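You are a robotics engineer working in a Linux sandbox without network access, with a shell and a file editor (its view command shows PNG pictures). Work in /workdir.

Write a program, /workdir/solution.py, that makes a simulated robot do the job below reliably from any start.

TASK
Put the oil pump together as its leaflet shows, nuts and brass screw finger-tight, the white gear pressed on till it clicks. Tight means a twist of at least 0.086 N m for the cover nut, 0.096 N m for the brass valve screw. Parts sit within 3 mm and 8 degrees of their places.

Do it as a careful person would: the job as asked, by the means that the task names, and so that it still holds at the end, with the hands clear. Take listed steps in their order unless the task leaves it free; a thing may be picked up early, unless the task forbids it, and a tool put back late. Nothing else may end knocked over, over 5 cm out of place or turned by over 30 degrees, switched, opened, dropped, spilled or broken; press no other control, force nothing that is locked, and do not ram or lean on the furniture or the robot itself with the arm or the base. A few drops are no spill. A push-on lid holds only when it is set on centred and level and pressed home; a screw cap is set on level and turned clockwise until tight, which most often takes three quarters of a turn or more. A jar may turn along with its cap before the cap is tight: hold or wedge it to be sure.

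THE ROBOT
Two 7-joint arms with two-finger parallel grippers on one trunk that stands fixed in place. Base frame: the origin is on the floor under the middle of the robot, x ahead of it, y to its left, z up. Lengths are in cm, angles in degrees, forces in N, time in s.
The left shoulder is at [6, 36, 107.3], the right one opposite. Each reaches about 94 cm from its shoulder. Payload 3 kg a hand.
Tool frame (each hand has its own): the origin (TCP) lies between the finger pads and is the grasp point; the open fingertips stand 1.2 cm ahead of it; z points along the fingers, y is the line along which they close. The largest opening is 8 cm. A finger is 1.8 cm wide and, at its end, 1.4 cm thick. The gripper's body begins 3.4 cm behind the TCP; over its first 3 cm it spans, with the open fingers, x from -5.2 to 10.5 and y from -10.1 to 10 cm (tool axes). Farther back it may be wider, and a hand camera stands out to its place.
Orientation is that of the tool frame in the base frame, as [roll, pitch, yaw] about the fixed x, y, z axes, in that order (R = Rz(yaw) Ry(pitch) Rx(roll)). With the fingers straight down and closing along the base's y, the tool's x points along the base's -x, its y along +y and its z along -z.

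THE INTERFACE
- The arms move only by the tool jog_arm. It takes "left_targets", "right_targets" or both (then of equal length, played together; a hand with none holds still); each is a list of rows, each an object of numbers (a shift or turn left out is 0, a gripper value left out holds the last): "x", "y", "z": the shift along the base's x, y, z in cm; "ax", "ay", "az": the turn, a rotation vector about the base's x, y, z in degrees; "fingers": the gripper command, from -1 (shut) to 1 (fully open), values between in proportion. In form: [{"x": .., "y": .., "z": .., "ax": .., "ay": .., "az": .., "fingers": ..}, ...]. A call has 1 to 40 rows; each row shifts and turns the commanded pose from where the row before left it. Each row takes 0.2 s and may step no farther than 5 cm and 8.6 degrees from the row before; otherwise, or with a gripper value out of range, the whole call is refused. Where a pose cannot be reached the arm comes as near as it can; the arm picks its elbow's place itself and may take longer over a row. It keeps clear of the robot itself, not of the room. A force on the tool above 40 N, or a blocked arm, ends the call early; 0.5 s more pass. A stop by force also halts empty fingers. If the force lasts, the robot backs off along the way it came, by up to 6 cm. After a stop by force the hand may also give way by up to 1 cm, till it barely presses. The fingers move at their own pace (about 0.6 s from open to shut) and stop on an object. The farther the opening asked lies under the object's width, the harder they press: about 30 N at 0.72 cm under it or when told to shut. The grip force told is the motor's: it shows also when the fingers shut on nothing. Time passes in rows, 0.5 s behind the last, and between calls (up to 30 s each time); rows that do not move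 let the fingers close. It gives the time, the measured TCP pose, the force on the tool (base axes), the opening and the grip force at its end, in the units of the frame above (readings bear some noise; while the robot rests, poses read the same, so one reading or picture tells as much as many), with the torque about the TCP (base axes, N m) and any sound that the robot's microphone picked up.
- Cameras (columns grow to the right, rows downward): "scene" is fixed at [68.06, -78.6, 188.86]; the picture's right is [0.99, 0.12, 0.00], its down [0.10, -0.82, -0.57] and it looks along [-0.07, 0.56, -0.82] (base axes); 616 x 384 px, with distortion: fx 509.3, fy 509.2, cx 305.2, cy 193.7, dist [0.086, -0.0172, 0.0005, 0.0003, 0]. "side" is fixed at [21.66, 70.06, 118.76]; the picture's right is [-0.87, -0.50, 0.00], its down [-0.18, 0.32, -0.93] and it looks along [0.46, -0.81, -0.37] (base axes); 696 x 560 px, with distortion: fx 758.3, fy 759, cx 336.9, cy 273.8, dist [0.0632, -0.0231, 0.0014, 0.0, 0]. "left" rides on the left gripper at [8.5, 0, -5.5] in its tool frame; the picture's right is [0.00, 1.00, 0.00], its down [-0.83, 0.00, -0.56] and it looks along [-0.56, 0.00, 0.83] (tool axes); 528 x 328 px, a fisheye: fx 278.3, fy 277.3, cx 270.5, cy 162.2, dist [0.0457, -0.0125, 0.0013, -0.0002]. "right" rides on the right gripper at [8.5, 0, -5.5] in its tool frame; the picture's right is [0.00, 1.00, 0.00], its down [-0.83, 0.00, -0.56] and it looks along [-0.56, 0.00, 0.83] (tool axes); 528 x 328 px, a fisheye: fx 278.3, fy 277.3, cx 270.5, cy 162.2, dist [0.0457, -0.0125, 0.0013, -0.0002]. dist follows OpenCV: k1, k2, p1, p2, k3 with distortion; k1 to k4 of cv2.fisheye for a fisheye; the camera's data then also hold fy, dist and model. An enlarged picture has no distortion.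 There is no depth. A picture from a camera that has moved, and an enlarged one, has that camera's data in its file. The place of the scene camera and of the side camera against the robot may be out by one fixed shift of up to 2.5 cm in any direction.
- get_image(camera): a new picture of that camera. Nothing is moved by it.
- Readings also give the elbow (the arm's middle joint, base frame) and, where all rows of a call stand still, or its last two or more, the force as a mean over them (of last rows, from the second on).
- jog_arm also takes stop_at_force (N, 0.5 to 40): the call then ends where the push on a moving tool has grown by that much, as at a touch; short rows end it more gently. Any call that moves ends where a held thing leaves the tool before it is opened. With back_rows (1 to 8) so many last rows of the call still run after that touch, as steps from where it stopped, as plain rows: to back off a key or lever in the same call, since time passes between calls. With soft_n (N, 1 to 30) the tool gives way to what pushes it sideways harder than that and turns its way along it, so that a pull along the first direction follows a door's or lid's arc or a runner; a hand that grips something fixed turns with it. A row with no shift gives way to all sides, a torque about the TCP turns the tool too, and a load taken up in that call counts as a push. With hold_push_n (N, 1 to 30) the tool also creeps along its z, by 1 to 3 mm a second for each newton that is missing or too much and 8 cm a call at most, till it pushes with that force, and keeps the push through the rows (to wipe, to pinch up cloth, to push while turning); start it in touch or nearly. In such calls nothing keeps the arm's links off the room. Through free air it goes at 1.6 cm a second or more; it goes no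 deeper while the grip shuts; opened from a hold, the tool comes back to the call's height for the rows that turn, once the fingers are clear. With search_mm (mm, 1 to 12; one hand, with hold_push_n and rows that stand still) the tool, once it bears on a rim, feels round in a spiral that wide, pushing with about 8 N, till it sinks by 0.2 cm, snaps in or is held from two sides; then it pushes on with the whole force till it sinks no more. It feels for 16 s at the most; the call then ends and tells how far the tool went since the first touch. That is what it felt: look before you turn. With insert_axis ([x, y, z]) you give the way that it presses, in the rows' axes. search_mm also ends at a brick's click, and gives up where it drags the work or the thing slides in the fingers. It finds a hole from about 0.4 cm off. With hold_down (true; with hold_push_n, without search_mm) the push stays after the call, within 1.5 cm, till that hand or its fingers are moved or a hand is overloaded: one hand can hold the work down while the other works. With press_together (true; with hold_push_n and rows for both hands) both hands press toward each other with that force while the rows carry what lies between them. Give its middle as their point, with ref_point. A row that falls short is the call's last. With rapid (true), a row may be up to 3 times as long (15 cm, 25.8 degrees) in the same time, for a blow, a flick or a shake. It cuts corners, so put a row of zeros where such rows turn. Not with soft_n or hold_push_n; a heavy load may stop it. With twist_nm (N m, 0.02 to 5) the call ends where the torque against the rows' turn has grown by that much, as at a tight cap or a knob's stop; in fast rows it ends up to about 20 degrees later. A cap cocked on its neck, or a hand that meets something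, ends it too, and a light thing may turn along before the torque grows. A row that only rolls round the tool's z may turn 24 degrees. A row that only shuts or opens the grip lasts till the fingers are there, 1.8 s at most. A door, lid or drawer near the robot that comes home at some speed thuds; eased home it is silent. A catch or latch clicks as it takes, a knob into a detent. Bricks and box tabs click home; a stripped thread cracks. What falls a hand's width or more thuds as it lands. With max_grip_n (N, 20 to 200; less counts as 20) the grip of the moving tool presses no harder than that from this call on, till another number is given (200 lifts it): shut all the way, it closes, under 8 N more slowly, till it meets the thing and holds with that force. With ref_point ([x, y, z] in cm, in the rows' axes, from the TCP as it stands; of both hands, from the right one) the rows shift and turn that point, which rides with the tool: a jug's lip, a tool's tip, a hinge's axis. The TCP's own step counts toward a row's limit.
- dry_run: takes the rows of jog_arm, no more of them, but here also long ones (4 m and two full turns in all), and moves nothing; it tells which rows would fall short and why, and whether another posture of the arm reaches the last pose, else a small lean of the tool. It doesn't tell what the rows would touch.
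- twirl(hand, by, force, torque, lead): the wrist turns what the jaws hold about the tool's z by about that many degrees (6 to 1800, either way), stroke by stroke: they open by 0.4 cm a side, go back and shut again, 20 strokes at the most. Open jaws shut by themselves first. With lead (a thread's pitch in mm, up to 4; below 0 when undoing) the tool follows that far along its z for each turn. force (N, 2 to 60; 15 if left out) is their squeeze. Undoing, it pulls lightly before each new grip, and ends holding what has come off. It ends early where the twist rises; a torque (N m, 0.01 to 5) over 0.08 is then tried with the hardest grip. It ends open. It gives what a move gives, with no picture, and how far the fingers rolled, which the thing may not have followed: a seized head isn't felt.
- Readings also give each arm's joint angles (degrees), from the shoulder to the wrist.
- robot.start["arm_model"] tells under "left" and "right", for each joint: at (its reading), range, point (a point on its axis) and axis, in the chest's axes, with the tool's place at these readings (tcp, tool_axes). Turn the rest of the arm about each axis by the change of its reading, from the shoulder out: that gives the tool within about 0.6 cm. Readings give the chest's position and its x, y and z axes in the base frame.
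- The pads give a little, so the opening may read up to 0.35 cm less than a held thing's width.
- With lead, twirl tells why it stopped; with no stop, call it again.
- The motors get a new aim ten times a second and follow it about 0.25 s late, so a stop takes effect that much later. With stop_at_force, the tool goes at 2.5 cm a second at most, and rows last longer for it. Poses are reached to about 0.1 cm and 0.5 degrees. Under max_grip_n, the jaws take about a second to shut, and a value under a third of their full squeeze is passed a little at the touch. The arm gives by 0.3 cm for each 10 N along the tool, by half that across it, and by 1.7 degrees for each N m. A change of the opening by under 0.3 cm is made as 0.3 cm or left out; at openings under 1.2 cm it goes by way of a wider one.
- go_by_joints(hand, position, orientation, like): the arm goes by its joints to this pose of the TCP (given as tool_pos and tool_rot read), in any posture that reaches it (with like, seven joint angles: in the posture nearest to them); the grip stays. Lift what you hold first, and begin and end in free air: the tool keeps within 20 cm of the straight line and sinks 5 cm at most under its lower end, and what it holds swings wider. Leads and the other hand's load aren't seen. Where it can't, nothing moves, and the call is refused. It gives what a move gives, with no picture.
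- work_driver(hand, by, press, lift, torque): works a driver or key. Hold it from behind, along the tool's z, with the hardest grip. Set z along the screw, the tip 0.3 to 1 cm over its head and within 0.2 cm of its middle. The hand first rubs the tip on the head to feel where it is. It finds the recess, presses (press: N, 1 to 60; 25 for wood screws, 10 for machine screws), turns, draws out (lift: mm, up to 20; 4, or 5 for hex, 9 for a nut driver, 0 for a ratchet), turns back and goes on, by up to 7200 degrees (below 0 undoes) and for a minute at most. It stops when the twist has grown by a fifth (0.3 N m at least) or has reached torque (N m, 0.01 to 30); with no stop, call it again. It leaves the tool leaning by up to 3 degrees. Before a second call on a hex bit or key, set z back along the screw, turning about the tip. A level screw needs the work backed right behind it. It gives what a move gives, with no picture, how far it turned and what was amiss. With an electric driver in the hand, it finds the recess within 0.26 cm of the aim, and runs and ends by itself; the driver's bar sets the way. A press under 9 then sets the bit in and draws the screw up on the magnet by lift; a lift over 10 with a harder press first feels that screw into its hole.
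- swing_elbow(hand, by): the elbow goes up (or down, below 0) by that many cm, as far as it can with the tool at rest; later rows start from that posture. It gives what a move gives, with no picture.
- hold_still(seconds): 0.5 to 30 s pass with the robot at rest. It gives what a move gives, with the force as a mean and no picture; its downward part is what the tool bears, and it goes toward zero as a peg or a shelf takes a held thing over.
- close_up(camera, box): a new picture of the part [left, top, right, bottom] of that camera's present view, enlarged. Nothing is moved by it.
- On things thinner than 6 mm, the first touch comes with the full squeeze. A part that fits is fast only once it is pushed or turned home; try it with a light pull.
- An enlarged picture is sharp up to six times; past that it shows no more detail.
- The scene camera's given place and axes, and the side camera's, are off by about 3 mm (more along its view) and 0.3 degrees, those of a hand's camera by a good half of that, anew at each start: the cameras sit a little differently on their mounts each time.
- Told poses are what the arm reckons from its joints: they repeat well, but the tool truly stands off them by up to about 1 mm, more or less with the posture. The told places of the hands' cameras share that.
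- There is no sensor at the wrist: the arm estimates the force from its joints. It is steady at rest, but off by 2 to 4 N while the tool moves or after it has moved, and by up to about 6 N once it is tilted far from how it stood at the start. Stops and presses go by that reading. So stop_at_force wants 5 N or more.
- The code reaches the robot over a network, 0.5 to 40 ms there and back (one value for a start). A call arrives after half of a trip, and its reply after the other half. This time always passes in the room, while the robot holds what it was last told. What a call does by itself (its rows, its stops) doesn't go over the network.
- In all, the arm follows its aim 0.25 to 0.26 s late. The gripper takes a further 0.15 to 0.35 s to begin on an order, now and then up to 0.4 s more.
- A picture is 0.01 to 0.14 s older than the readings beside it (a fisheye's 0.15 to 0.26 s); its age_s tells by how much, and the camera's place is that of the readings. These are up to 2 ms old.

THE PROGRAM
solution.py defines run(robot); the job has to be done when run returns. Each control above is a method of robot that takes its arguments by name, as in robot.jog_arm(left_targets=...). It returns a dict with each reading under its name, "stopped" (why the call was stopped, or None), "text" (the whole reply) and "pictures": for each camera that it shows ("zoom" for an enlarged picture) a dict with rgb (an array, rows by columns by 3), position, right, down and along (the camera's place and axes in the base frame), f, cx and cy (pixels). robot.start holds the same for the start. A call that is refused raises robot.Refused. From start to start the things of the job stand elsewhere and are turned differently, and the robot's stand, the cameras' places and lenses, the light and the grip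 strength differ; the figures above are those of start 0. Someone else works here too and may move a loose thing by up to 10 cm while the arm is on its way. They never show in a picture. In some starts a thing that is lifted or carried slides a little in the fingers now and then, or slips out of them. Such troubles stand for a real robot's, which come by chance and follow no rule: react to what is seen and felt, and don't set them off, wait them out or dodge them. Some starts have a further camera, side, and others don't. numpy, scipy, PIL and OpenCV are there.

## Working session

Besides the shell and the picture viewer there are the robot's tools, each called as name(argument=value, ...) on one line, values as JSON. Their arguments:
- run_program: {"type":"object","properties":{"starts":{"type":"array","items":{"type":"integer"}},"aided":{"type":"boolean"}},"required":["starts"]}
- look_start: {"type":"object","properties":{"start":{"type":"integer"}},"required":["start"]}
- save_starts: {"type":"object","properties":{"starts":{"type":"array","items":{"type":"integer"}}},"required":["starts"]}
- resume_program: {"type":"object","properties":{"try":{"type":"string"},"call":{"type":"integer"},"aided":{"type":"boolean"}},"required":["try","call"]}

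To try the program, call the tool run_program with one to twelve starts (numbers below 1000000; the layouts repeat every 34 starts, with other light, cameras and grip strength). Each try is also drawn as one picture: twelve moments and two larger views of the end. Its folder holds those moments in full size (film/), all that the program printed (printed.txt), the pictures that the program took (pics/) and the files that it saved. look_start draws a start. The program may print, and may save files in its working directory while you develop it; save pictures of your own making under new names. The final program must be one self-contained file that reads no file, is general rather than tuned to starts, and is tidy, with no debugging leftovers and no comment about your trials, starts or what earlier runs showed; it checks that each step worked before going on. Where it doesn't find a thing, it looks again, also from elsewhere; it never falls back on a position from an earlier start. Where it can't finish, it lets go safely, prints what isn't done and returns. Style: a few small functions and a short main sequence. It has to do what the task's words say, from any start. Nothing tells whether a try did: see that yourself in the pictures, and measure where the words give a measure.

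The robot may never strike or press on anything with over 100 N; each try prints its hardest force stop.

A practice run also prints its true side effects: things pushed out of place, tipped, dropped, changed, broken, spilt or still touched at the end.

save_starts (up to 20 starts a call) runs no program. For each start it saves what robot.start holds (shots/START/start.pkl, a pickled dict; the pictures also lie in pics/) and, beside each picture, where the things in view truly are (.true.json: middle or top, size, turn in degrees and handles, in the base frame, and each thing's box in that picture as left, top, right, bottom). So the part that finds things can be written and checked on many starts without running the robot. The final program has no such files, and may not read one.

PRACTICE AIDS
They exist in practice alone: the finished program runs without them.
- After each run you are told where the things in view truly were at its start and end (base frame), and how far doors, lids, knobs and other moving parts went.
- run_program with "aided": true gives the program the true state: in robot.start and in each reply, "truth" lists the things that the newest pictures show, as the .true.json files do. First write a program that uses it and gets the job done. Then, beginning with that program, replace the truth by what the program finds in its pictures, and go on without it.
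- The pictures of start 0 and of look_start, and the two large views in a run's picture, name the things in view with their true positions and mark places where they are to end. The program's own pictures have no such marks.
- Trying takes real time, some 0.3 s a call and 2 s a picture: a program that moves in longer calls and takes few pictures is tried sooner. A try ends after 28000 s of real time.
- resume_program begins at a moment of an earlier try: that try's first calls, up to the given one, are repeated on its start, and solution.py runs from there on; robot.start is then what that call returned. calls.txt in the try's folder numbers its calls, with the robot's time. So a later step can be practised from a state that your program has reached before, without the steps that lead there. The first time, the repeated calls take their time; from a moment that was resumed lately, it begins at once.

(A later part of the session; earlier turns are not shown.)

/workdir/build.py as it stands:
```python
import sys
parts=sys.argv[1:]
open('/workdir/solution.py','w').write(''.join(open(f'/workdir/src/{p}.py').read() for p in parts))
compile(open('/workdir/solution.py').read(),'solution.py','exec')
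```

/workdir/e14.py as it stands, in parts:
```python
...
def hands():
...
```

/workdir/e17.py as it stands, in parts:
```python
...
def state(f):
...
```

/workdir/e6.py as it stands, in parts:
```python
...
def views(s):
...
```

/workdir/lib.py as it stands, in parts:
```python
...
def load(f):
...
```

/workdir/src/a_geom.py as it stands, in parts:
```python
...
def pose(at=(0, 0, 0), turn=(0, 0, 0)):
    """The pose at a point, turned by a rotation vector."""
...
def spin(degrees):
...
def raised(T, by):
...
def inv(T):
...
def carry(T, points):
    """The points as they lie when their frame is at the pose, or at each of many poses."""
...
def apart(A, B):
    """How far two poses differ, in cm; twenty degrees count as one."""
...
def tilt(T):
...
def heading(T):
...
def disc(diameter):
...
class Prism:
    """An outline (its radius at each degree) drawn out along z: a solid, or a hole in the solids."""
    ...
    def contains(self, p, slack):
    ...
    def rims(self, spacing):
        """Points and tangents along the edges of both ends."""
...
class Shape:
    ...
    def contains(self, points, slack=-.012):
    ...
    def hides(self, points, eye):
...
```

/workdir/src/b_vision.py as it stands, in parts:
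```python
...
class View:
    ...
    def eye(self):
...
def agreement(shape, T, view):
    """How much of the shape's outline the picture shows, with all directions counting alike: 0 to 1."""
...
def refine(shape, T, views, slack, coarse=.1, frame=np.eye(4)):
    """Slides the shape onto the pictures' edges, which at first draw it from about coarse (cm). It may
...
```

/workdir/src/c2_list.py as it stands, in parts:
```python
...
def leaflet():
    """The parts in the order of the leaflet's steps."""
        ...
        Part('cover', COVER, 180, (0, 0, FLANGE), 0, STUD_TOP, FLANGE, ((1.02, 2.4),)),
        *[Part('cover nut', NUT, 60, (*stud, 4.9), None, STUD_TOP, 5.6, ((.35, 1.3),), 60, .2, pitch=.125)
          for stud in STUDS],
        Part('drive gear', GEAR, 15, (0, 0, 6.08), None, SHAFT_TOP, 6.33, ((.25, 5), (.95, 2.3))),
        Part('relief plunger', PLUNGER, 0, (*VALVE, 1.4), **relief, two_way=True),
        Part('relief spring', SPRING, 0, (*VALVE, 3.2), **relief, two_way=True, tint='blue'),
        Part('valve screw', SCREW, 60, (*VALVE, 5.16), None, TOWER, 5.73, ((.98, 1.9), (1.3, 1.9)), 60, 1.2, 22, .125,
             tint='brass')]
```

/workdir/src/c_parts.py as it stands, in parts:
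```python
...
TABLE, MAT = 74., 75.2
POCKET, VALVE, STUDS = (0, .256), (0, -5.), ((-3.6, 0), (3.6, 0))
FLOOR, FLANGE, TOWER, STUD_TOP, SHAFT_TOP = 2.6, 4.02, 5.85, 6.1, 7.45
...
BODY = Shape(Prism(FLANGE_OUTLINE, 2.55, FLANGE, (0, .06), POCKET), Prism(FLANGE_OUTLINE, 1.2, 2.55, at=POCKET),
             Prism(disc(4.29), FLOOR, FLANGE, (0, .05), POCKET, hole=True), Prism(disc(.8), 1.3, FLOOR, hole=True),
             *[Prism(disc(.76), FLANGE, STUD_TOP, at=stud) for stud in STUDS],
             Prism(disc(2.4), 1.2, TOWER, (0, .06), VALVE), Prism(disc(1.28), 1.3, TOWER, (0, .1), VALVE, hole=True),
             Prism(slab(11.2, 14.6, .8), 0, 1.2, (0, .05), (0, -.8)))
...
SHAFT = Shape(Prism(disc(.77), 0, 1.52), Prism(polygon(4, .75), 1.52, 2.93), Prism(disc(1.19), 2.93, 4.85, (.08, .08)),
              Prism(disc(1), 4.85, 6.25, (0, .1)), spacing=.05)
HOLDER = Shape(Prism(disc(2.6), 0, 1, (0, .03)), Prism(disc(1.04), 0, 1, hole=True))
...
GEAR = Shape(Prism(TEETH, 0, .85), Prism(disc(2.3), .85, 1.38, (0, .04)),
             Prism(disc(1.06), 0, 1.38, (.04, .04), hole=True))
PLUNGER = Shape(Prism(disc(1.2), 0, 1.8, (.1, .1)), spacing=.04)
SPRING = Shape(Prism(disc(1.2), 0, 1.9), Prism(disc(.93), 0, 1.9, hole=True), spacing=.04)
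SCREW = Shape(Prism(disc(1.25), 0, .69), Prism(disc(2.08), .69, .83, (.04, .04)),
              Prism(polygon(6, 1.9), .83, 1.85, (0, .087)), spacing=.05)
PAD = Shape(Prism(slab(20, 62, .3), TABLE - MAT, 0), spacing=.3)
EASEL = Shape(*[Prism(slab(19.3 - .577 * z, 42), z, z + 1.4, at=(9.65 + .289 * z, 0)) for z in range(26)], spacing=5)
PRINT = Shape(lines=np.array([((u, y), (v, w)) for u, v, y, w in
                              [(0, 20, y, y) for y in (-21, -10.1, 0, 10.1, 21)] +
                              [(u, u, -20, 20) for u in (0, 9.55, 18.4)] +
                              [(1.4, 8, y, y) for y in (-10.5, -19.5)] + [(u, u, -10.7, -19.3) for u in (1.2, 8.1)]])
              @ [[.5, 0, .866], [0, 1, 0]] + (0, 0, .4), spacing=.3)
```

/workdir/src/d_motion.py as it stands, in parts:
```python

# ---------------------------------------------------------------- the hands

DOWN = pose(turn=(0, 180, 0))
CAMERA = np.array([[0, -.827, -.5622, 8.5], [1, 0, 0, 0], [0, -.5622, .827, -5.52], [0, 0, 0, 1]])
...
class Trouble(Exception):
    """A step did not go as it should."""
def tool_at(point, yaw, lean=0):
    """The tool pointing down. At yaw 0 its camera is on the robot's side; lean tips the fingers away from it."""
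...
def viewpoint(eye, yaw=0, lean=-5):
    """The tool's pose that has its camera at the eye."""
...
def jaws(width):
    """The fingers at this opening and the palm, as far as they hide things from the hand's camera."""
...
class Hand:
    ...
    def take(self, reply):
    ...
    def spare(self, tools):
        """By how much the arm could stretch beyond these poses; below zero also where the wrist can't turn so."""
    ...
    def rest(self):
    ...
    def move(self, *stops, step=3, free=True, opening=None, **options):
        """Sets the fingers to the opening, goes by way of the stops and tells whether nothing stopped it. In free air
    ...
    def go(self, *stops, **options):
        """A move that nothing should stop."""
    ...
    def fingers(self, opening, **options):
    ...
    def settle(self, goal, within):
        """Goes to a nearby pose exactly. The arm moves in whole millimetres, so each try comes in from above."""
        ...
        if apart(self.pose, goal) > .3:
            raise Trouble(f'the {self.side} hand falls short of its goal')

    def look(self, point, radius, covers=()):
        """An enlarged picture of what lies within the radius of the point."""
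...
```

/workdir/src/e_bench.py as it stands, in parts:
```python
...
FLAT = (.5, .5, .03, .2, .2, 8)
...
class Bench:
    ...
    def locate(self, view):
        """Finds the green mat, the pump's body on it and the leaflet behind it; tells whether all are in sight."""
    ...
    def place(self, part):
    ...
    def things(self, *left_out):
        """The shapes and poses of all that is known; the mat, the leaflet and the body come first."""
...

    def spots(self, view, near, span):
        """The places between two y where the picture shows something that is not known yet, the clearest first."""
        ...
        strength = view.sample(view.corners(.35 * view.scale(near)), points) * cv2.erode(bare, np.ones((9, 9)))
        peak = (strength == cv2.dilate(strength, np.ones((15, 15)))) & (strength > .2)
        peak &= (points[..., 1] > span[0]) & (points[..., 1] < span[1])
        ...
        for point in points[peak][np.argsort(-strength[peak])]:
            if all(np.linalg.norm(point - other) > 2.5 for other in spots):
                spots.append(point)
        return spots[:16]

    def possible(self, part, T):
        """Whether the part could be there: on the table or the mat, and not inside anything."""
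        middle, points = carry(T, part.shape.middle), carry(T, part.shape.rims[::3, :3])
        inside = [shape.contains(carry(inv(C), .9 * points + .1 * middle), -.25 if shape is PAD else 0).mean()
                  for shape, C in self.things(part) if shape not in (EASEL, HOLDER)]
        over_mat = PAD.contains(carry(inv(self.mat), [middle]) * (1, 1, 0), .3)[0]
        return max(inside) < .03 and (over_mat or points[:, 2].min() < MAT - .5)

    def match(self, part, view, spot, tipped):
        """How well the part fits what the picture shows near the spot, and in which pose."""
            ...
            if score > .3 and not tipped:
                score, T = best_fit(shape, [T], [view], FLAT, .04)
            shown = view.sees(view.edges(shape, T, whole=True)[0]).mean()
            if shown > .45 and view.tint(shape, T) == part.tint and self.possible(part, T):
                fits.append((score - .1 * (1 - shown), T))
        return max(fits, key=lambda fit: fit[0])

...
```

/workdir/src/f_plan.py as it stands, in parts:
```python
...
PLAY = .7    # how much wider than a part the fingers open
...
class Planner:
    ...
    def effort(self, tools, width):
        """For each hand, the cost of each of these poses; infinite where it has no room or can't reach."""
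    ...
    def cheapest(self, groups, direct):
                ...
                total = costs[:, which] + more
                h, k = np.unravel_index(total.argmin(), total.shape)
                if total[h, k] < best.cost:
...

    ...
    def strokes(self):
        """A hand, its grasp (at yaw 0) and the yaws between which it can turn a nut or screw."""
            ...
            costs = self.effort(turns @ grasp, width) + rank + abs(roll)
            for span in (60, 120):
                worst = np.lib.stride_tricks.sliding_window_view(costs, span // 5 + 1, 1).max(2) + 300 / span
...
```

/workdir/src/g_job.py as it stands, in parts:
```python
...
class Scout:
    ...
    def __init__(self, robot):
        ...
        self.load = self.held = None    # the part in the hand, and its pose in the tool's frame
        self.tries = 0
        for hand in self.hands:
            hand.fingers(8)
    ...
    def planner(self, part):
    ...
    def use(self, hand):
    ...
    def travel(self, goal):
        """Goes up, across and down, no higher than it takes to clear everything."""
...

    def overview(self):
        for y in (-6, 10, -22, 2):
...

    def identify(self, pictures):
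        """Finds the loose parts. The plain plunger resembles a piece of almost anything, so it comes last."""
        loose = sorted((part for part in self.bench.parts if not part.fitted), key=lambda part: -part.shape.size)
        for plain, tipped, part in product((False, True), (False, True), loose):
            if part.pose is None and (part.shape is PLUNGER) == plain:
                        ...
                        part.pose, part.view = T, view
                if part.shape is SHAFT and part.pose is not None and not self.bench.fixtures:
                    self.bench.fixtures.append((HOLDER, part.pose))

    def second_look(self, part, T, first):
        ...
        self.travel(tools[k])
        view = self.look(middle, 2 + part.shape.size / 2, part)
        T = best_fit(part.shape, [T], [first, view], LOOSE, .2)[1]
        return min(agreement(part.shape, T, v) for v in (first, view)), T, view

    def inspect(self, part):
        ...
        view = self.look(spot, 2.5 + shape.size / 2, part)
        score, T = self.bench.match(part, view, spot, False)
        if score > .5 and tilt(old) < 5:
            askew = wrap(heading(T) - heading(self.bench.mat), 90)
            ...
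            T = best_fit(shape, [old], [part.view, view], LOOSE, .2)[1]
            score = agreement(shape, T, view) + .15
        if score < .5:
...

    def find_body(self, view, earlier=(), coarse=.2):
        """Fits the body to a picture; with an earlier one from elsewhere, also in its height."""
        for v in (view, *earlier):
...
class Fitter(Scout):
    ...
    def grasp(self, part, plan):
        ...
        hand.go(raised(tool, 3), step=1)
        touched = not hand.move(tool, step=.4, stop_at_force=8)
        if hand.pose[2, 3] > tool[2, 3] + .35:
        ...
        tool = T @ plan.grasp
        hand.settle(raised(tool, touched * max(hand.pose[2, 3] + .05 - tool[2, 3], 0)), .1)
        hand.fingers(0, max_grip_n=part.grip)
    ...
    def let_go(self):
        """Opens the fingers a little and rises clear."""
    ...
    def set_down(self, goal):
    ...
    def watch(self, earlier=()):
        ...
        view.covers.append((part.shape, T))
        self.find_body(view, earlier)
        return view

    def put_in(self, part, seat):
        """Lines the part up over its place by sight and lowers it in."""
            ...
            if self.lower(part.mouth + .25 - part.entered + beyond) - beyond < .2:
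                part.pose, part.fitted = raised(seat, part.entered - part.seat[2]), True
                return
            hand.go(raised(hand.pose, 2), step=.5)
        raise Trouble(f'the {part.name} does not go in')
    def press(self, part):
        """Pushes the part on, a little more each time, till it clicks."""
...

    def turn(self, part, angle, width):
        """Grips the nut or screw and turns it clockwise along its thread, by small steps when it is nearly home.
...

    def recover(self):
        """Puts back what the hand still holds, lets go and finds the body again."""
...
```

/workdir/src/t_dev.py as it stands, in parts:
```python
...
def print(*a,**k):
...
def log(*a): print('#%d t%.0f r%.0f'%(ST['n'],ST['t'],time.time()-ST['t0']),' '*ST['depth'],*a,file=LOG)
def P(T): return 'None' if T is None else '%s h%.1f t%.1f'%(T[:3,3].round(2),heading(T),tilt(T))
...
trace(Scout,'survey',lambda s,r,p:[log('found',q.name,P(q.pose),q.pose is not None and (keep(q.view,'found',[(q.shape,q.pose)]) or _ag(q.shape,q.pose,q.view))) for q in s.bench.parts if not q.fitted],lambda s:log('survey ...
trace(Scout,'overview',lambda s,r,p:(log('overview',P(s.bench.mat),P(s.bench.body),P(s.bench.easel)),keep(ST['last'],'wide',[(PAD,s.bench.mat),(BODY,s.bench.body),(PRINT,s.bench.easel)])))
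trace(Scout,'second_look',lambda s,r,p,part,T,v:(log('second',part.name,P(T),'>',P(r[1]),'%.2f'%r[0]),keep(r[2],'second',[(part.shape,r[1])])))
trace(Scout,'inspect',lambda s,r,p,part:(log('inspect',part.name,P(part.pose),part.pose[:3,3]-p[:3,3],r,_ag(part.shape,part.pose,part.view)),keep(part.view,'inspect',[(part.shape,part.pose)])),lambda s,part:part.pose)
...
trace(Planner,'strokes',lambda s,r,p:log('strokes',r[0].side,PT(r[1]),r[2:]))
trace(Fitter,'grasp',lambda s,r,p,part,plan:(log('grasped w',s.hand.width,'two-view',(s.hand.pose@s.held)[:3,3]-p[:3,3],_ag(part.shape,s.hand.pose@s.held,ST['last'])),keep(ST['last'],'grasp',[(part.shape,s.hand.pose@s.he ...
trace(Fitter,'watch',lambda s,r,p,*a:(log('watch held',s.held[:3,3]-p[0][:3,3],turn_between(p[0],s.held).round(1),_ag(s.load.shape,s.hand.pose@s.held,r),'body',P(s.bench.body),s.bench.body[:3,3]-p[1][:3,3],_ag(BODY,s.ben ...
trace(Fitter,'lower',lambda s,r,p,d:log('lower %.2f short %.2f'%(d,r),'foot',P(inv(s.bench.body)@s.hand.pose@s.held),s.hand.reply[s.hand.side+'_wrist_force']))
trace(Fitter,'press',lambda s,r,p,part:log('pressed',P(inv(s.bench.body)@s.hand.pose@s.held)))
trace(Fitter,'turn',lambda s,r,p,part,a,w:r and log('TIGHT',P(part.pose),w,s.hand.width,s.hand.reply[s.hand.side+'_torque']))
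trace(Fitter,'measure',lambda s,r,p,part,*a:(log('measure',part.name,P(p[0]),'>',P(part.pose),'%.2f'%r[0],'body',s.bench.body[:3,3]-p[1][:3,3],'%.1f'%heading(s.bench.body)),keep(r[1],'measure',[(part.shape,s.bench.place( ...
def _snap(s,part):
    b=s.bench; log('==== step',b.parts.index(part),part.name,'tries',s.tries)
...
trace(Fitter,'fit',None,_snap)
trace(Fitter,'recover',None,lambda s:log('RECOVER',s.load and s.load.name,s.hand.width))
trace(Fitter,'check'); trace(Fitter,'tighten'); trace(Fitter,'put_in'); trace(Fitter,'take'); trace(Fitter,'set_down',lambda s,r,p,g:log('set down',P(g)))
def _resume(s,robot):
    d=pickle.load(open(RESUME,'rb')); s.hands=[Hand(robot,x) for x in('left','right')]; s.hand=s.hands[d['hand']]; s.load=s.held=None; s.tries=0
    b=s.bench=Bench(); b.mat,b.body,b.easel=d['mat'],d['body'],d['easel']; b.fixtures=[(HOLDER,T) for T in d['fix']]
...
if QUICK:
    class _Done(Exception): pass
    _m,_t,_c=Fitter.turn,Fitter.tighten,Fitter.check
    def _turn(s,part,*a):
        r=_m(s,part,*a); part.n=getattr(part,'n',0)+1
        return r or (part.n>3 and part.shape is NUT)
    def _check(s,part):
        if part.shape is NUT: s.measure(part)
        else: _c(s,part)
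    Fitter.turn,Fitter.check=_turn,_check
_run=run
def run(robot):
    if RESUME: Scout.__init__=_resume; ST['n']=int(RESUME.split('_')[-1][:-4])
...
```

View /workdir/v/a.png

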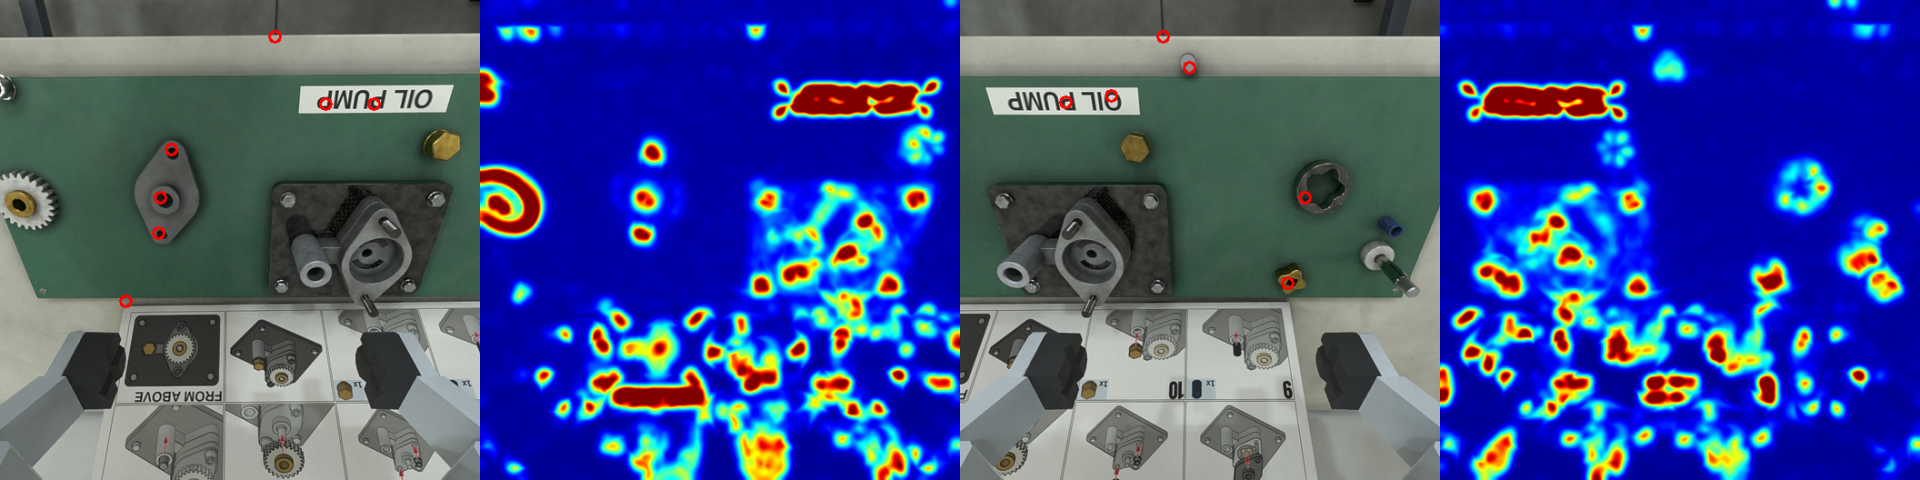

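```bash
cd /workdir && cat > ed.py <<'E'
def sub(f,a,b):
    s=open('/workdir/src/'+f).read(); assert s.count(a)==1,(f,a,s.count(a)); open('/workdir/src/'+f,'w').write(s.replace(a,b))
def between(f,a,b,new):
    s=open('/workdir/src/'+f).read(); i=s.index(a); j=s.index(b,i+1) if b else len(s); open('/workdir/src/'+f,'w').write(s[:i]+new+s[j:])
E
python3 - <<'E'
from ed import *
s=open('src/a_geom.py').read()
open('src/a_geom.py','w').write(s+'''

class Assembly:
    """Shapes that are fixed to each other, each given with its pose."""

    def __init__(self, members):
        self.members = members

    def edges(self, eye, stride=1):
        found = []
        for shape, T in self.members:
            edges = shape.edges(carry(inv(T), eye), stride)
            edges = np.c_[carry(T, edges[:, :3]), edges[:, 3:] @ T[:3, :3].T]
            for other, C in self.members:
                if C is not T:
                    edges = edges[~other.hides(carry(inv(C), edges[:, :3]), carry(inv(C), eye))]
            found.append(edges)
        return np.concatenate(found)
''')
sub('c_parts.py',"Prism(disc(1.25), 0, .69), Prism(disc(2.08), .69, .83, (.04, .04))","Prism(disc(1.25), 0, .66), Prism(disc(2.08), .66, .83, (.04, .04))")
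sub('c2_list.py',"(*VALVE, 5.16), None, TOWER, 5.73","(*VALVE, 5.28), None, TOWER, 5.78")
sub('c2_list.py',"STUD_TOP, 5.6,","STUD_TOP, 5.64,")
sub('c2_list.py',"SHAFT_TOP, 6.33","SHAFT_TOP, 6.3")
sub('e_bench.py',"np.ones((15, 15))","np.ones((7, 7))")
sub('e_bench.py',"> 2.5 for other","> 2.1 for other")
sub('e_bench.py',"spots[:16]","spots[:24]")
between('e_bench.py','''        middle, points = carry(T, part.shape.middle)''','''        over_mat''','''        middle, points = carry(T, part.shape.middle), carry(T, part.shape.rims[::5, :3])
        within = np.concatenate([middle + share * (points - middle) for share in (.9, .5)])
        inside = [shape.contains(carry(inv(C), within), -.25 if shape is PAD else 0).mean()
                  for shape, C in self.things(part) if shape not in (EASEL, HOLDER)]
''')
sub('e_bench.py','''                score, T = best_fit(shape, [T], [view], FLAT, .04)
''','''                score, T = best_fit(shape, [T], [view], FLAT, .04)
                if shape is SHAFT:
                    score = max(score - .12, (score + best_fit(HOLDER, [T], [view], FLAT)[0]) / 2)
''')
sub('e_bench.py','''    def spots(self''','''    def adjust(self, view):
        """Corrects the places of the mat and the leaflet by a closer picture."""
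        covers = view.covers
        view.covers = [cover for cover in covers if cover[0] not in (PAD, EASEL)]
        self.mat, self.easel = (refine(shape, T, [view], (.4, .4, .01, .05, .05, .4), .25)
                                for shape, T in ((PAD, self.mat), (PRINT, self.easel)))
        view.covers = covers

    def find_body(self, views, left_out=None, coarse=.2):
        """Fits the body, with the parts that are in it, to a picture; to two from different places also in height."""
        members = [(BODY, np.eye(4))] + [(p.shape, p.pose) for p in self.parts if p.fitted and p is not left_out]
        for view in views:
            view.covers = [(shape, T) for shape, T in view.covers
                           if not any(shape is s and apart(T, self.body @ C) < 1.5 for s, C in members)]
        pump = Assembly(members)
        body = refine(pump, self.body, views, (.5, .5, .15 if views[1:] else .01, .2, .2, 3), coarse)
        if agreement(pump, body, views[0]) < .4:
            raise Trouble('the pump body is not where it was')
        self.body = body

    def spots(self''')
between('f_plan.py','''            for span in (60, 120):''','''                h, k = np.unravel''','''            for span, cost in ((140, 2), (80, 4), (65, 20)):
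                worst = np.lib.stride_tricks.sliding_window_view(costs, span // 5 + 1, 1).max(2) + cost
''')
between('g_job.py','''    def overview(self):''','''    def identify(self''','''    def scan(self, aside, back=0):
        """A picture of a stretch of the bench from above its front edge, and the point in its middle."""
        tool, middle = viewpoint(carry(self.bench.mat, (back - 11, aside, 25))), carry(self.bench.mat, (2, aside, 0))
        self.use(max(self.hands, key=lambda hand: hand.spare(tool)))
        self.hand.fingers(8)
        self.travel(pose((min(self.hand.spare(tool) - 2, 0) * 1.3, 0, 0)) @ tool)
        return self.look(middle, 18), middle

    def overview(self):
        """Finds the mat, the pump's body and the leaflet, first from afar and then from close by."""
        for y in (-6, 10, -22, 2):
            self.travel(viewpoint((40, y, 113), 0, 8))
            if self.bench.locate(self.hand.look((72, y, MAT), 45)):
                self.bench.adjust(self.scan(0)[0])
                return self.bench.find_body([self.look(self.bench.body[:3, 3], 10)], coarse=.5)
        raise Trouble('the mat, the pump body or the leaflet is not in sight')

    def survey(self):
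        """Looks for all loose parts anew, from other places for each try and again if one is missing."""
        bench = self.bench
        loose = sorted((part for part in bench.parts if not part.fitted), key=lambda part: -part.shape.size)
        for part in loose:
            part.pose = None
            if part.shape is SHAFT:
                bench.fixtures = []
        for attempt in (self.tries, self.tries + 1):
            back, aside = ((0, 0), (5, 4), (-5, -5), (9, -3))[attempt % 4]
            pictures = []
            for y in (-10, -30, 10, 30):
                view, middle = self.scan(aside + y, back)
                span = middle[1] + np.array((-30 if y == -30 else -12, 30 if y == 30 else 12))
                pictures += [(self.look(spot, 6), spot) for spot in bench.spots(view, middle, span)]
            self.identify(loose, pictures)
            if all(part.pose is not None for part in loose):
                break

''')
sub('g_job.py','''    def identify(self, pictures):''','''    def identify(self, loose, pictures):''')
sub('g_job.py','''        loose = sorted((part for part in self.bench.parts if not part.fitted), key=lambda part: -part.shape.size)
        for plain''','''        for plain''')
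sub('g_job.py',"if part.shape is SHAFT and part.pose is not None and not self.bench.fixtures:\n                    self.bench.fixtures.append((HOLDER, part.pose))","if part.shape is SHAFT and part.pose is not None and tilt(part.pose) < 15:\n                    self.bench.fixtures = [(HOLDER, part.pose)]")
sub('g_job.py',"return min(agreement(part.shape, T, v) for v in (first, view)), T, view","return min(agreement(part.shape, T, v) for v in (first, view)) * self.bench.possible(part, T), T, view")
sub('g_job.py','''        score, T = self.bench.match(part, view, spot, False)
''','''        self.bench.adjust(view)
        score, T = self.bench.match(part, view, spot, False)
''')
sub('g_job.py',"score = agreement(shape, T, view) + .15","score = (agreement(shape, T, view) + .15) * self.bench.possible(part, T)")
between('g_job.py','''
    def find_body(self''','''

# ------''','')
between('g_job.py','''        touched = not hand.move''','''        view = self.look(''','''        touched = not hand.move(tool, step=.4, stop_at_force=8) or hand.pose[2, 3] > tool[2, 3] + .12
        if touched:
            hand.go(raised(hand.pose, .1), free=False)
        if hand.pose[2, 3] > tool[2, 3] + .45:
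            raise Trouble(f'something is in the way of the {part.name}')
''')
sub('g_job.py',"max(hand.pose[2, 3] + .05 - tool[2, 3], 0)","max(hand.pose[2, 3] - tool[2, 3], 0)")
sub('g_job.py','''        self.find_body(view, earlier)
        return view''','''        self.bench.find_body([view, *earlier])
        return view''')
sub('g_job.py','''                part.pose, part.fitted = raised(seat, part.entered - part.seat[2]), True
                return
''','''                return
''')
between('g_job.py','''    def turn(self''','''    def recover(self''','''    def turn(self, part, angle, **options):
        """Turns the nut or screw clockwise along its thread."""
        hand, body = self.hand, self.bench.body
        sunk = raised(part.pose, -min(part.pitch * angle / 360, part.pose[2, 3] - part.seat[2])) @ spin(-angle)
        hand.go(body @ sunk @ inv(body @ part.pose) @ hand.aim, free=False, max_grip_n=part.grip, **options)
        part.pose = sunk
        if hand.width < .75 * part.holds[0][1]:
            raise Trouble(f'the {part.name} is not between the fingers')

    def resists(self, part, angle):
        """Grips the flats and turns by small steps. Tells whether the part is so tight that it spreads the jaws,
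        which takes a twist of about 0.14 N m."""
        hand = self.hand
        hand.fingers(0, max_grip_n=part.grip)
        flats = hand.width
        if flats < part.holds[0][1]:
            for step in np.diff(np.r_[0:angle - 5:20, angle]):
                self.turn(part, step)
                if hand.width > flats + .08:
                    return True
        return False

    def measure(self, part, earlier=()):
        """Sees where the body is and how the part sits in it. Gives the picture and whether the part shows in it."""
        bench = self.bench
        view = self.look(carry(bench.place(part), part.shape.middle), 5)
        bench.find_body([view, *earlier], part)
        covers, view.covers = view.covers, view.covers[:1] + bench.things(part)
        guesses = [bench.body @ raised(part.pose, z - part.pose[2, 3]) @ spin(turned)
                   for z in (part.pose[2, 3], part.seat[2]) for turned in ((0, 20, -20) if part.pitch else (0,))]
        fits = [refine(part.shape, T, [view], (.03, .03, .3, .3, .3, 8)) for T in guesses]
        score, T = max(((agreement(part.shape, T, view), inv(bench.body) @ T) for T in fits), key=lambda fit: fit[0])
        view.covers = covers
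        if score > .45:
            part.pose = pose((*part.seat[:2], T[2, 3])) @ spin(heading(T))
        return view, score > .45

    def tighten(self, part):
        """Turns the nut or screw on, stroke by stroke, till it has twice been found tight."""
        hand, grasp, first, last = self.planner(part).strokes()
        opening, tight = part.holds[0][1] + PLAY, 0

        def yaw():
            return first - (first - heading(self.bench.place(part)) - 30) % 60

        def start():
            return pose(self.bench.place(part)[:3, 3]) @ spin(yaw()) @ grasp

        def far():
            return part.pose[2, 3] > part.seat[2] + .08

        self.use(hand)
        hand.fingers(opening)
        self.travel(raised(start(), 4))
        above = self.measure(part)[0]
        hand.go(raised(start(), 1.5), step=1)
        if not self.measure(part, [above])[1]:
            return
        hand.go(raised(start(), 1.2), start(), step=.3, stop_at_force=8)
        for _ in range(22):
            hand.settle(start(), .05)
            if not far():
                tight += self.resists(part, yaw() - last)
                if tight == 2:
                    return self.let_go()
                hand.go(start(), free=False, opening=opening)
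            for _ in range(400 // (first - last)):
                if far():
                    self.turn(part, yaw() - last, opening=0)
                    hand.go(start(), free=False, opening=opening)
            self.measure(part)
        raise Trouble(f'the {part.name} does not get tight')

    def check(self, part):
        """Sees that the part is down on its seat; the plunger and the spring sink out of sight."""
        seen = self.measure(part)[1]
        if seen and part.pose[2, 3] > part.seat[2] + (.1 if part.pitch else .2):
            raise Trouble(f'the {part.name} is not down on its seat')
        if not seen and part.shape not in (PLUNGER, SPRING):
            part.pose, part.fitted = None, False
            raise Trouble(f'the {part.name} is not in its place')
        part.pose[2, 3] = part.seat[2]

    def fetch(self, part):
        """Takes the part up so that it can go in, if need be by way of the mat. Gives its pose at the seat."""
        for _ in range(4):
            plan = self.take(part)
            if plan.direct:
                return plan.goal
            self.set_down(plan.goal)
        raise Trouble(f'the {part.name} can not be taken so that it goes in')

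    def fit(self, part):
        """One try at a step of the leaflet."""
        if part.pose is None:
            self.overview()
            self.survey()
        if part.pose is None:
            raise Trouble(f'the {part.name} is not in sight')
        if not part.fitted:
            seat = self.fetch(part)
            self.put_in(part, seat)
            if part.shape is GEAR:
                self.press(part)
            part.pose, part.fitted = raised(seat, part.entered - part.seat[2]), True
            if part.pitch:
                self.turn(part, 30)
            self.let_go()
        if part.pitch:
            self.tighten(part)
        self.check(part)

''')
between('g_job.py','''    def recover(self''',None,'''    def release(self):
        """Puts back what the hand still carries, and lets go."""
        hand, part = self.hand, self.load
        hand.rest()
        if part and not part.fitted and hand.width > .5:
            hand.go(raised(hand.pose, 3), step=.5)
            self.set_down(part.pose)
        else:
            self.let_go()

    def recover(self, part):
        """Gets ready for a new try, trusting nothing that was seen before."""
        self.release()
        if part.fitted:
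            self.overview()
            self.travel(self.viewing(part))
        else:
            part.pose = None

    def viewing(self, part):
        """A pose of the hand from which it sees the fitted part."""
        tools = np.array([tool_at(self.bench.place(part)[:3, 3] + (0, 0, 8), yaw, lean)
                          for yaw, lean in product(range(-90, 91, 15), (0, 10, 20, 30))])
        return tools[self.planner(part).effort(tools, 3)[self.hands.index(self.hand)].argmin()]

    def complete(self, part):
        """Does a step of the leaflet, with new tries after any trouble; tells whether it is done."""
        for self.tries in range(6):
            try:
                if self.tries:
                    self.recover(part)
                self.fit(part)
                return True
            except self.mishaps as trouble:
                print(f'{part.name}: {trouble}')
        return False

    def withdraw(self):
        for act in (self.release, lambda: self.travel(self.hand.home)):
            try:
                act()
            except self.mishaps as trouble:
                print(trouble)


def run(robot):
    fitter = Fitter(robot)
    undone = list(fitter.bench.parts)
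    while undone and fitter.complete(undone[0]):
        undone.pop(0)
    fitter.withdraw()
    print('Not done: ' + ', '.join(part.name for part in undone) if undone else 'The oil pump is assembled.')
''')
sub('g_job.py',"        self.tries = 0\n","        self.tries, self.mishaps = 0, (Trouble, robot.Refused)\n")
sub('d_motion.py','''< .6:
                return
''','''< .6:
                break
''')
sub('d_motion.py','''            raise Trouble(f'the {self.side} hand falls short of its goal')
''','''            raise Trouble(f'the {self.side} hand falls short of its goal')
        self.aim = self.pose
''')
# dev
between('t_dev.py',"trace(Fitter,'grasp'","trace(Fitter,'watch'","trace(Fitter,'grasp',lambda s,r,p,part,plan:(log('grasped w',s.hand.width,'two-view',part.pose[:3,3]-p[:3,3],_ag(part.shape,part.pose,ST['last'])),keep(ST['last'],'grasp',[(part.shape,part.pose)])),lambda s,part,plan:part.pose)\n")
between('t_dev.py',"trace(Fitter,'turn'","def _snap","""trace(Fitter,'resists',lambda s,r,p,part,a:log('TIGHT' if r else 'free',P(part.pose),'%.0f'%a,s.hand.width,s.hand.reply[s.hand.side+'_torque']))
trace(Fitter,'measure',lambda s,r,p,part,*a:(log('measure %.2f h%.0f > %.2f h%.0f'%(p[0][2,3],heading(p[0]),part.pose[2,3],heading(part.pose)),r[1],_ag(part.shape,s.bench.place(part),r[0]),'body',(s.bench.body[:3,3]-p[1][:3,3]).round(2),'%.1f'%heading(s.bench.body)),keep(r[0],'measure',[(part.shape,s.bench.place(part)),(BODY,s.bench.body)])),lambda s,part,*a:(part.pose,s.bench.body))
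trace(Bench,'locate',lambda s,r,p,v:(log('locate',r,P(s.mat),P(s.body),P(s.easel)),keep(v,'wide',[(PAD,s.mat),(BODY,s.body),(PRINT,s.easel)])))
trace(Bench,'adjust',lambda s,r,p,v:max(apart(p[0],s.mat),apart(p[1],s.easel))>.12 and log('adjust',P(s.mat),P(s.easel)),lambda s,v:(s.mat,s.easel))
trace(Scout,'scan',lambda s,r,p,*a:keep(r[0],'scan'))
""")
between('t_dev.py',"trace(Scout,'overview'","trace(Scout,'second_look'","trace(Scout,'overview',lambda s,r,p:log('overview',P(s.bench.body)))\n")
sub('t_dev.py',"lambda s:log('RECOVER'","lambda s,part:log('RECOVER'")
sub('t_dev.py',"s.load=s.held=None; s.tries=0","s.load=s.held=None; s.tries=0; s.mishaps=(Trouble,robot.Refused)")
between('t_dev.py',"    class _Done","_run=run","""    _m,_t,_c=Fitter.turn,Fitter.tighten,Fitter.check
    class _Done(Exception): pass
    def _turn(s,part,*a,**k):
        _m(s,part,*a,**k); part.n=getattr(part,'n',0)+1
        if part.n>3: raise _Done
    def _tighten(s,part):
        try: _t(s,part)
        except _Done: s.let_go()
    Fitter.turn,Fitter.tighten,Fitter.check=_turn,_tighten,lambda s,part: s.measure(part) if part.pitch else _c(s,part)
""")
E
./mk.sh; cat > e21.py <<'E'
from lib import *
from e17 import state
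b=state('runs/023_start5/state_323.pkl'); p=b.parts[5]; p.fitted=True; p.pose=pose((3.6,0,5.04))@spin(1.8)
for f in ('0383_73','0397_74','0412_75','0428_76'):
    v=load(f'runs/023_start5/{f}_measure.pkl'); b.body=v.d['poses'][1]; old=b.body; v.covers=[(jaws(1.95),v.d['tool'])]+b.things()
    t0=time.time(); b.find_body([v],p); print(P(old),P(b.body),carry(old,p.seat),carry(b.body,p.seat),v.d['tool'][:3,3],time.time()-t0)
E
python3 e21.py; python3 e14.py 2 15 32 30 10 13 28 29 7 18
```

```text
[ 70.62 -14.31  75.16] yaw -0.3 tilt 0.2 [ 70.57 -14.32  75.15] yaw 0.3 tilt 0.2 [ 74.221 -14.342  80.06 ] [ 74.165 -14.319  80.056] [ 74.1  -14.15  82.22] 0.20595574378967285
[ 70.7  -14.44  75.16] yaw -1.1 tilt 0.1 [ 70.68 -14.45  75.14] yaw -0.6 tilt 0.2 [ 74.31  -14.525  80.051] [ 74.271 -14.508  80.041] [ 74.25 -14.42  82.06] 0.20377898216247559
[ 70.87 -14.34  75.16] yaw -1.8 tilt 0.2 [ 70.88 -14.36  75.17] yaw -2.1 tilt 0.2 [ 74.473 -14.479  80.064] [ 74.474 -14.503  80.075] [ 74.34 -14.55  81.96] 0.23056530952453613
[ 70.99 -14.5   75.16] yaw -3.7 tilt 0.2 [ 70.88 -14.5   75.14] yaw -2.3 tilt 0.3 [ 74.589 -14.748  80.058] [ 74.47  -14.665  80.044] [ 74.47 -14.52  81.82] 0.2078557014465332
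2 | [80.7  5.8] | 8s | er nut: 9.1[r y-7 l30 s13.9 > r y70 l30 s5.0] | er nut: 14.3[r y-3 l35 s17.6 > r y40 l35 s1.5] |  screw: 12.4[l y-22 l30 s1.9 > l y-50 l30 s6.3] strokes r 90..10 l40 roll 2
15 | [80.7  5.8] | 6s |  rotor: 13.1[l y34 l10 s4.3 > l y-5 l10 s3.2] | er nut: 16.1[r y65 l35 s5.7 > r y40 l35 s1.5] |  screw: 9.3[l y-16 l15 s4.0 > l y-0 l15 s2.7] strokes r 90..10 l40 roll 2
32 | [80.7  5.8] | 7s |  rotor: 13.1[r y19 l35 s7.6 > r y-22 l35 s0.8] |  rotor: 10.0[l y-26 l19 s16.2 > l y-135 l30 s3.0] | cover: 9.3[r y78 l25 s18.2 > r y10 l25 s2.3] | er nut: 9.3[r y13 l30 s12.9 > r y70 l30 s5.0] | er nut: 10.6[l y16 l20 s8.2 > l y0 l20 s2.8] |  screw: strokes r 90..10 l40 roll 2
30 | [80.7  0.8] | 7s | er nut: 23.6[r y10 l30 s23.2 > r y-90 l45 s7.3] STAGE t20 11.9[r y6 l30 s14.4 > r y40 l30 s2.7] strokes l 30..-50 l35 roll -5 | spring: 9.3[l y-16 l25 s10.5 > l y-60 l25 s2.5] |  screw: 10.2[l y2 l20 s6.2 > l y-0 l20 s1.7] strokes r 100..20 l35 roll 0
10 | [80.7 -9.2] | 6s |  rotor: 9.7[l y-2 l30 s12.0 > l y-26 l30 s2.0] |  rotor: 18.0[l y-19 l30 s4.8 > l y-45 l30 s1.2] | shaft: 9.9[l y-20 l30 s10.7 > l y-20 l30 s2.1] | er nut: 15.6[r y31 l35 s1.1 > r y20 l35 s7.6] | lunger: 17.3[l y-41 l40 s13.8 > l y-50 l40 s0.9]
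13 | [80.7 -9.2] | 6s |  rotor: 12.6[r y68 l30 s1.1 > r y45 l30 s9.0] | shaft: 9.9[l y-20 l30 s10.7 > l y-20 l30 s2.1] | er nut: 9.3[r y14 l15 s16.7 > r y30 l15 s2.8] | lunger: 15.2[r y29 l35 s0.7 > r y30 l35 s12.3] |  screw: 10.8[r y37 l25 s1.4 > r y60 l25 s8.5]
28 | [80.7 -9.2] | 7s |  rotor: 10.0[r y-5 l25 s1.4 > r y-26 l25 s6.3] |  rotor: 14.7[l y71 l30 s1.1 > l y-45 l30 s1.7] | shaft: 9.9[l y-20 l30 s10.7 > l y-20 l30 s2.1] | er nut: 9.8[r y-21 l15 s8.7 > r y30 l15 s2.8]
29 | [80.7 -9.2] | 6s | shaft: 9.9[l y-20 l30 s10.7 > l y-20 l30 s2.1] | er nut: 9.1[r y4 l15 s15.2 > r y30 l15 s2.8]
7 | [ 80.7 -14.2] | 11s |  rotor: 54.2[l y-136 l23 s1.1 > l y-0 l5 s4.5] STAGE t105 20.5[r y-0 l40 s12.7 > r y-90 l45 s10.6] STAGE t20 | shaft: 12.9[r y20 l40 s1.2 > r y20 l40 s13.1] | er nut: 16.8[r y48 l35 s8.0 > r y20 l35 s9.0] | lunger: 3.5[l y-4 l5 s4.4 > l y-0 l5 s7.3] STAGE t0
18 | [ 80.7 -14.2] | 12s |  rotor: 4.6[l y-44 l5 s5.1 > l y-0 l5 s4.1] STAGE t0 |  rotor: 27.2[l y-19 l25 s0.5 > l y0 l25 s9.1] STAGE t0 | shaft: 12.9[r y20 l40 s1.2 > r y20 l40 s13.1] | lunger: 3.2[l y-3 l5 s10.0 > l y-0 l5 s4.5] STAGE t0
```

```bash
cd /workdir && ls && cat mk.sh && wc -l src/*.py && ls runs | tail -5
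```

```text
ba.py
base.py
build.py
core.py
dev.py
e1.py
e10.py
e11.py
e12.py
e13.py
e14.py
e15.py
e16.py
e17.py
e18.py
e19.py
e2.py
e20.py
e21.py
e3.py
e4.py
e5.py
e6.py
e7.py
e8.py
e9.py
ed.py
fit1.py
fit2.py
fit3.py
fit4.py
lay.py
lib.py
m.py
mk.sh
mont.py
mounts0.pkl
mv.sh
o1
o2
pics
r1.pkl
r2.pkl
runs
shots
showstarts.py
showstarts2.py
solution.py
src
src_old1
src_old2
src_old3
start0
starts.txt
v
#!/bin/bash
cd /workdir; python3 build.py a_geom b_vision c_parts c2_list d_motion e_bench f_plan g_job t_dev
[ -n "$1" ] && sed -i "s|^RESUME=None|RESUME='/workdir/$1'|" solution.py
[ -n "$Q" ] && sed -i "s|^QUICK=False|QUICK=True|" solution.py
true
  192 src/a_geom.py
  174 src/b_vision.py
   39 src/c2_list.py
   40 src/c_parts.py
  126 src/d_motion.py
  131 src/e_bench.py
  172 src/f_plan.py
  405 src/g_job.py
   49 src/t1.py
   31 src/t2.py
   27 src/t3.py
   21 src/t4.py
   55 src/t5.py
   11 src/t6.py
   27 src/t_common.py
  101 src/t_dev.py
 1601 total
020_start4
021_start4
022_start4
023_start4
023_start5
```

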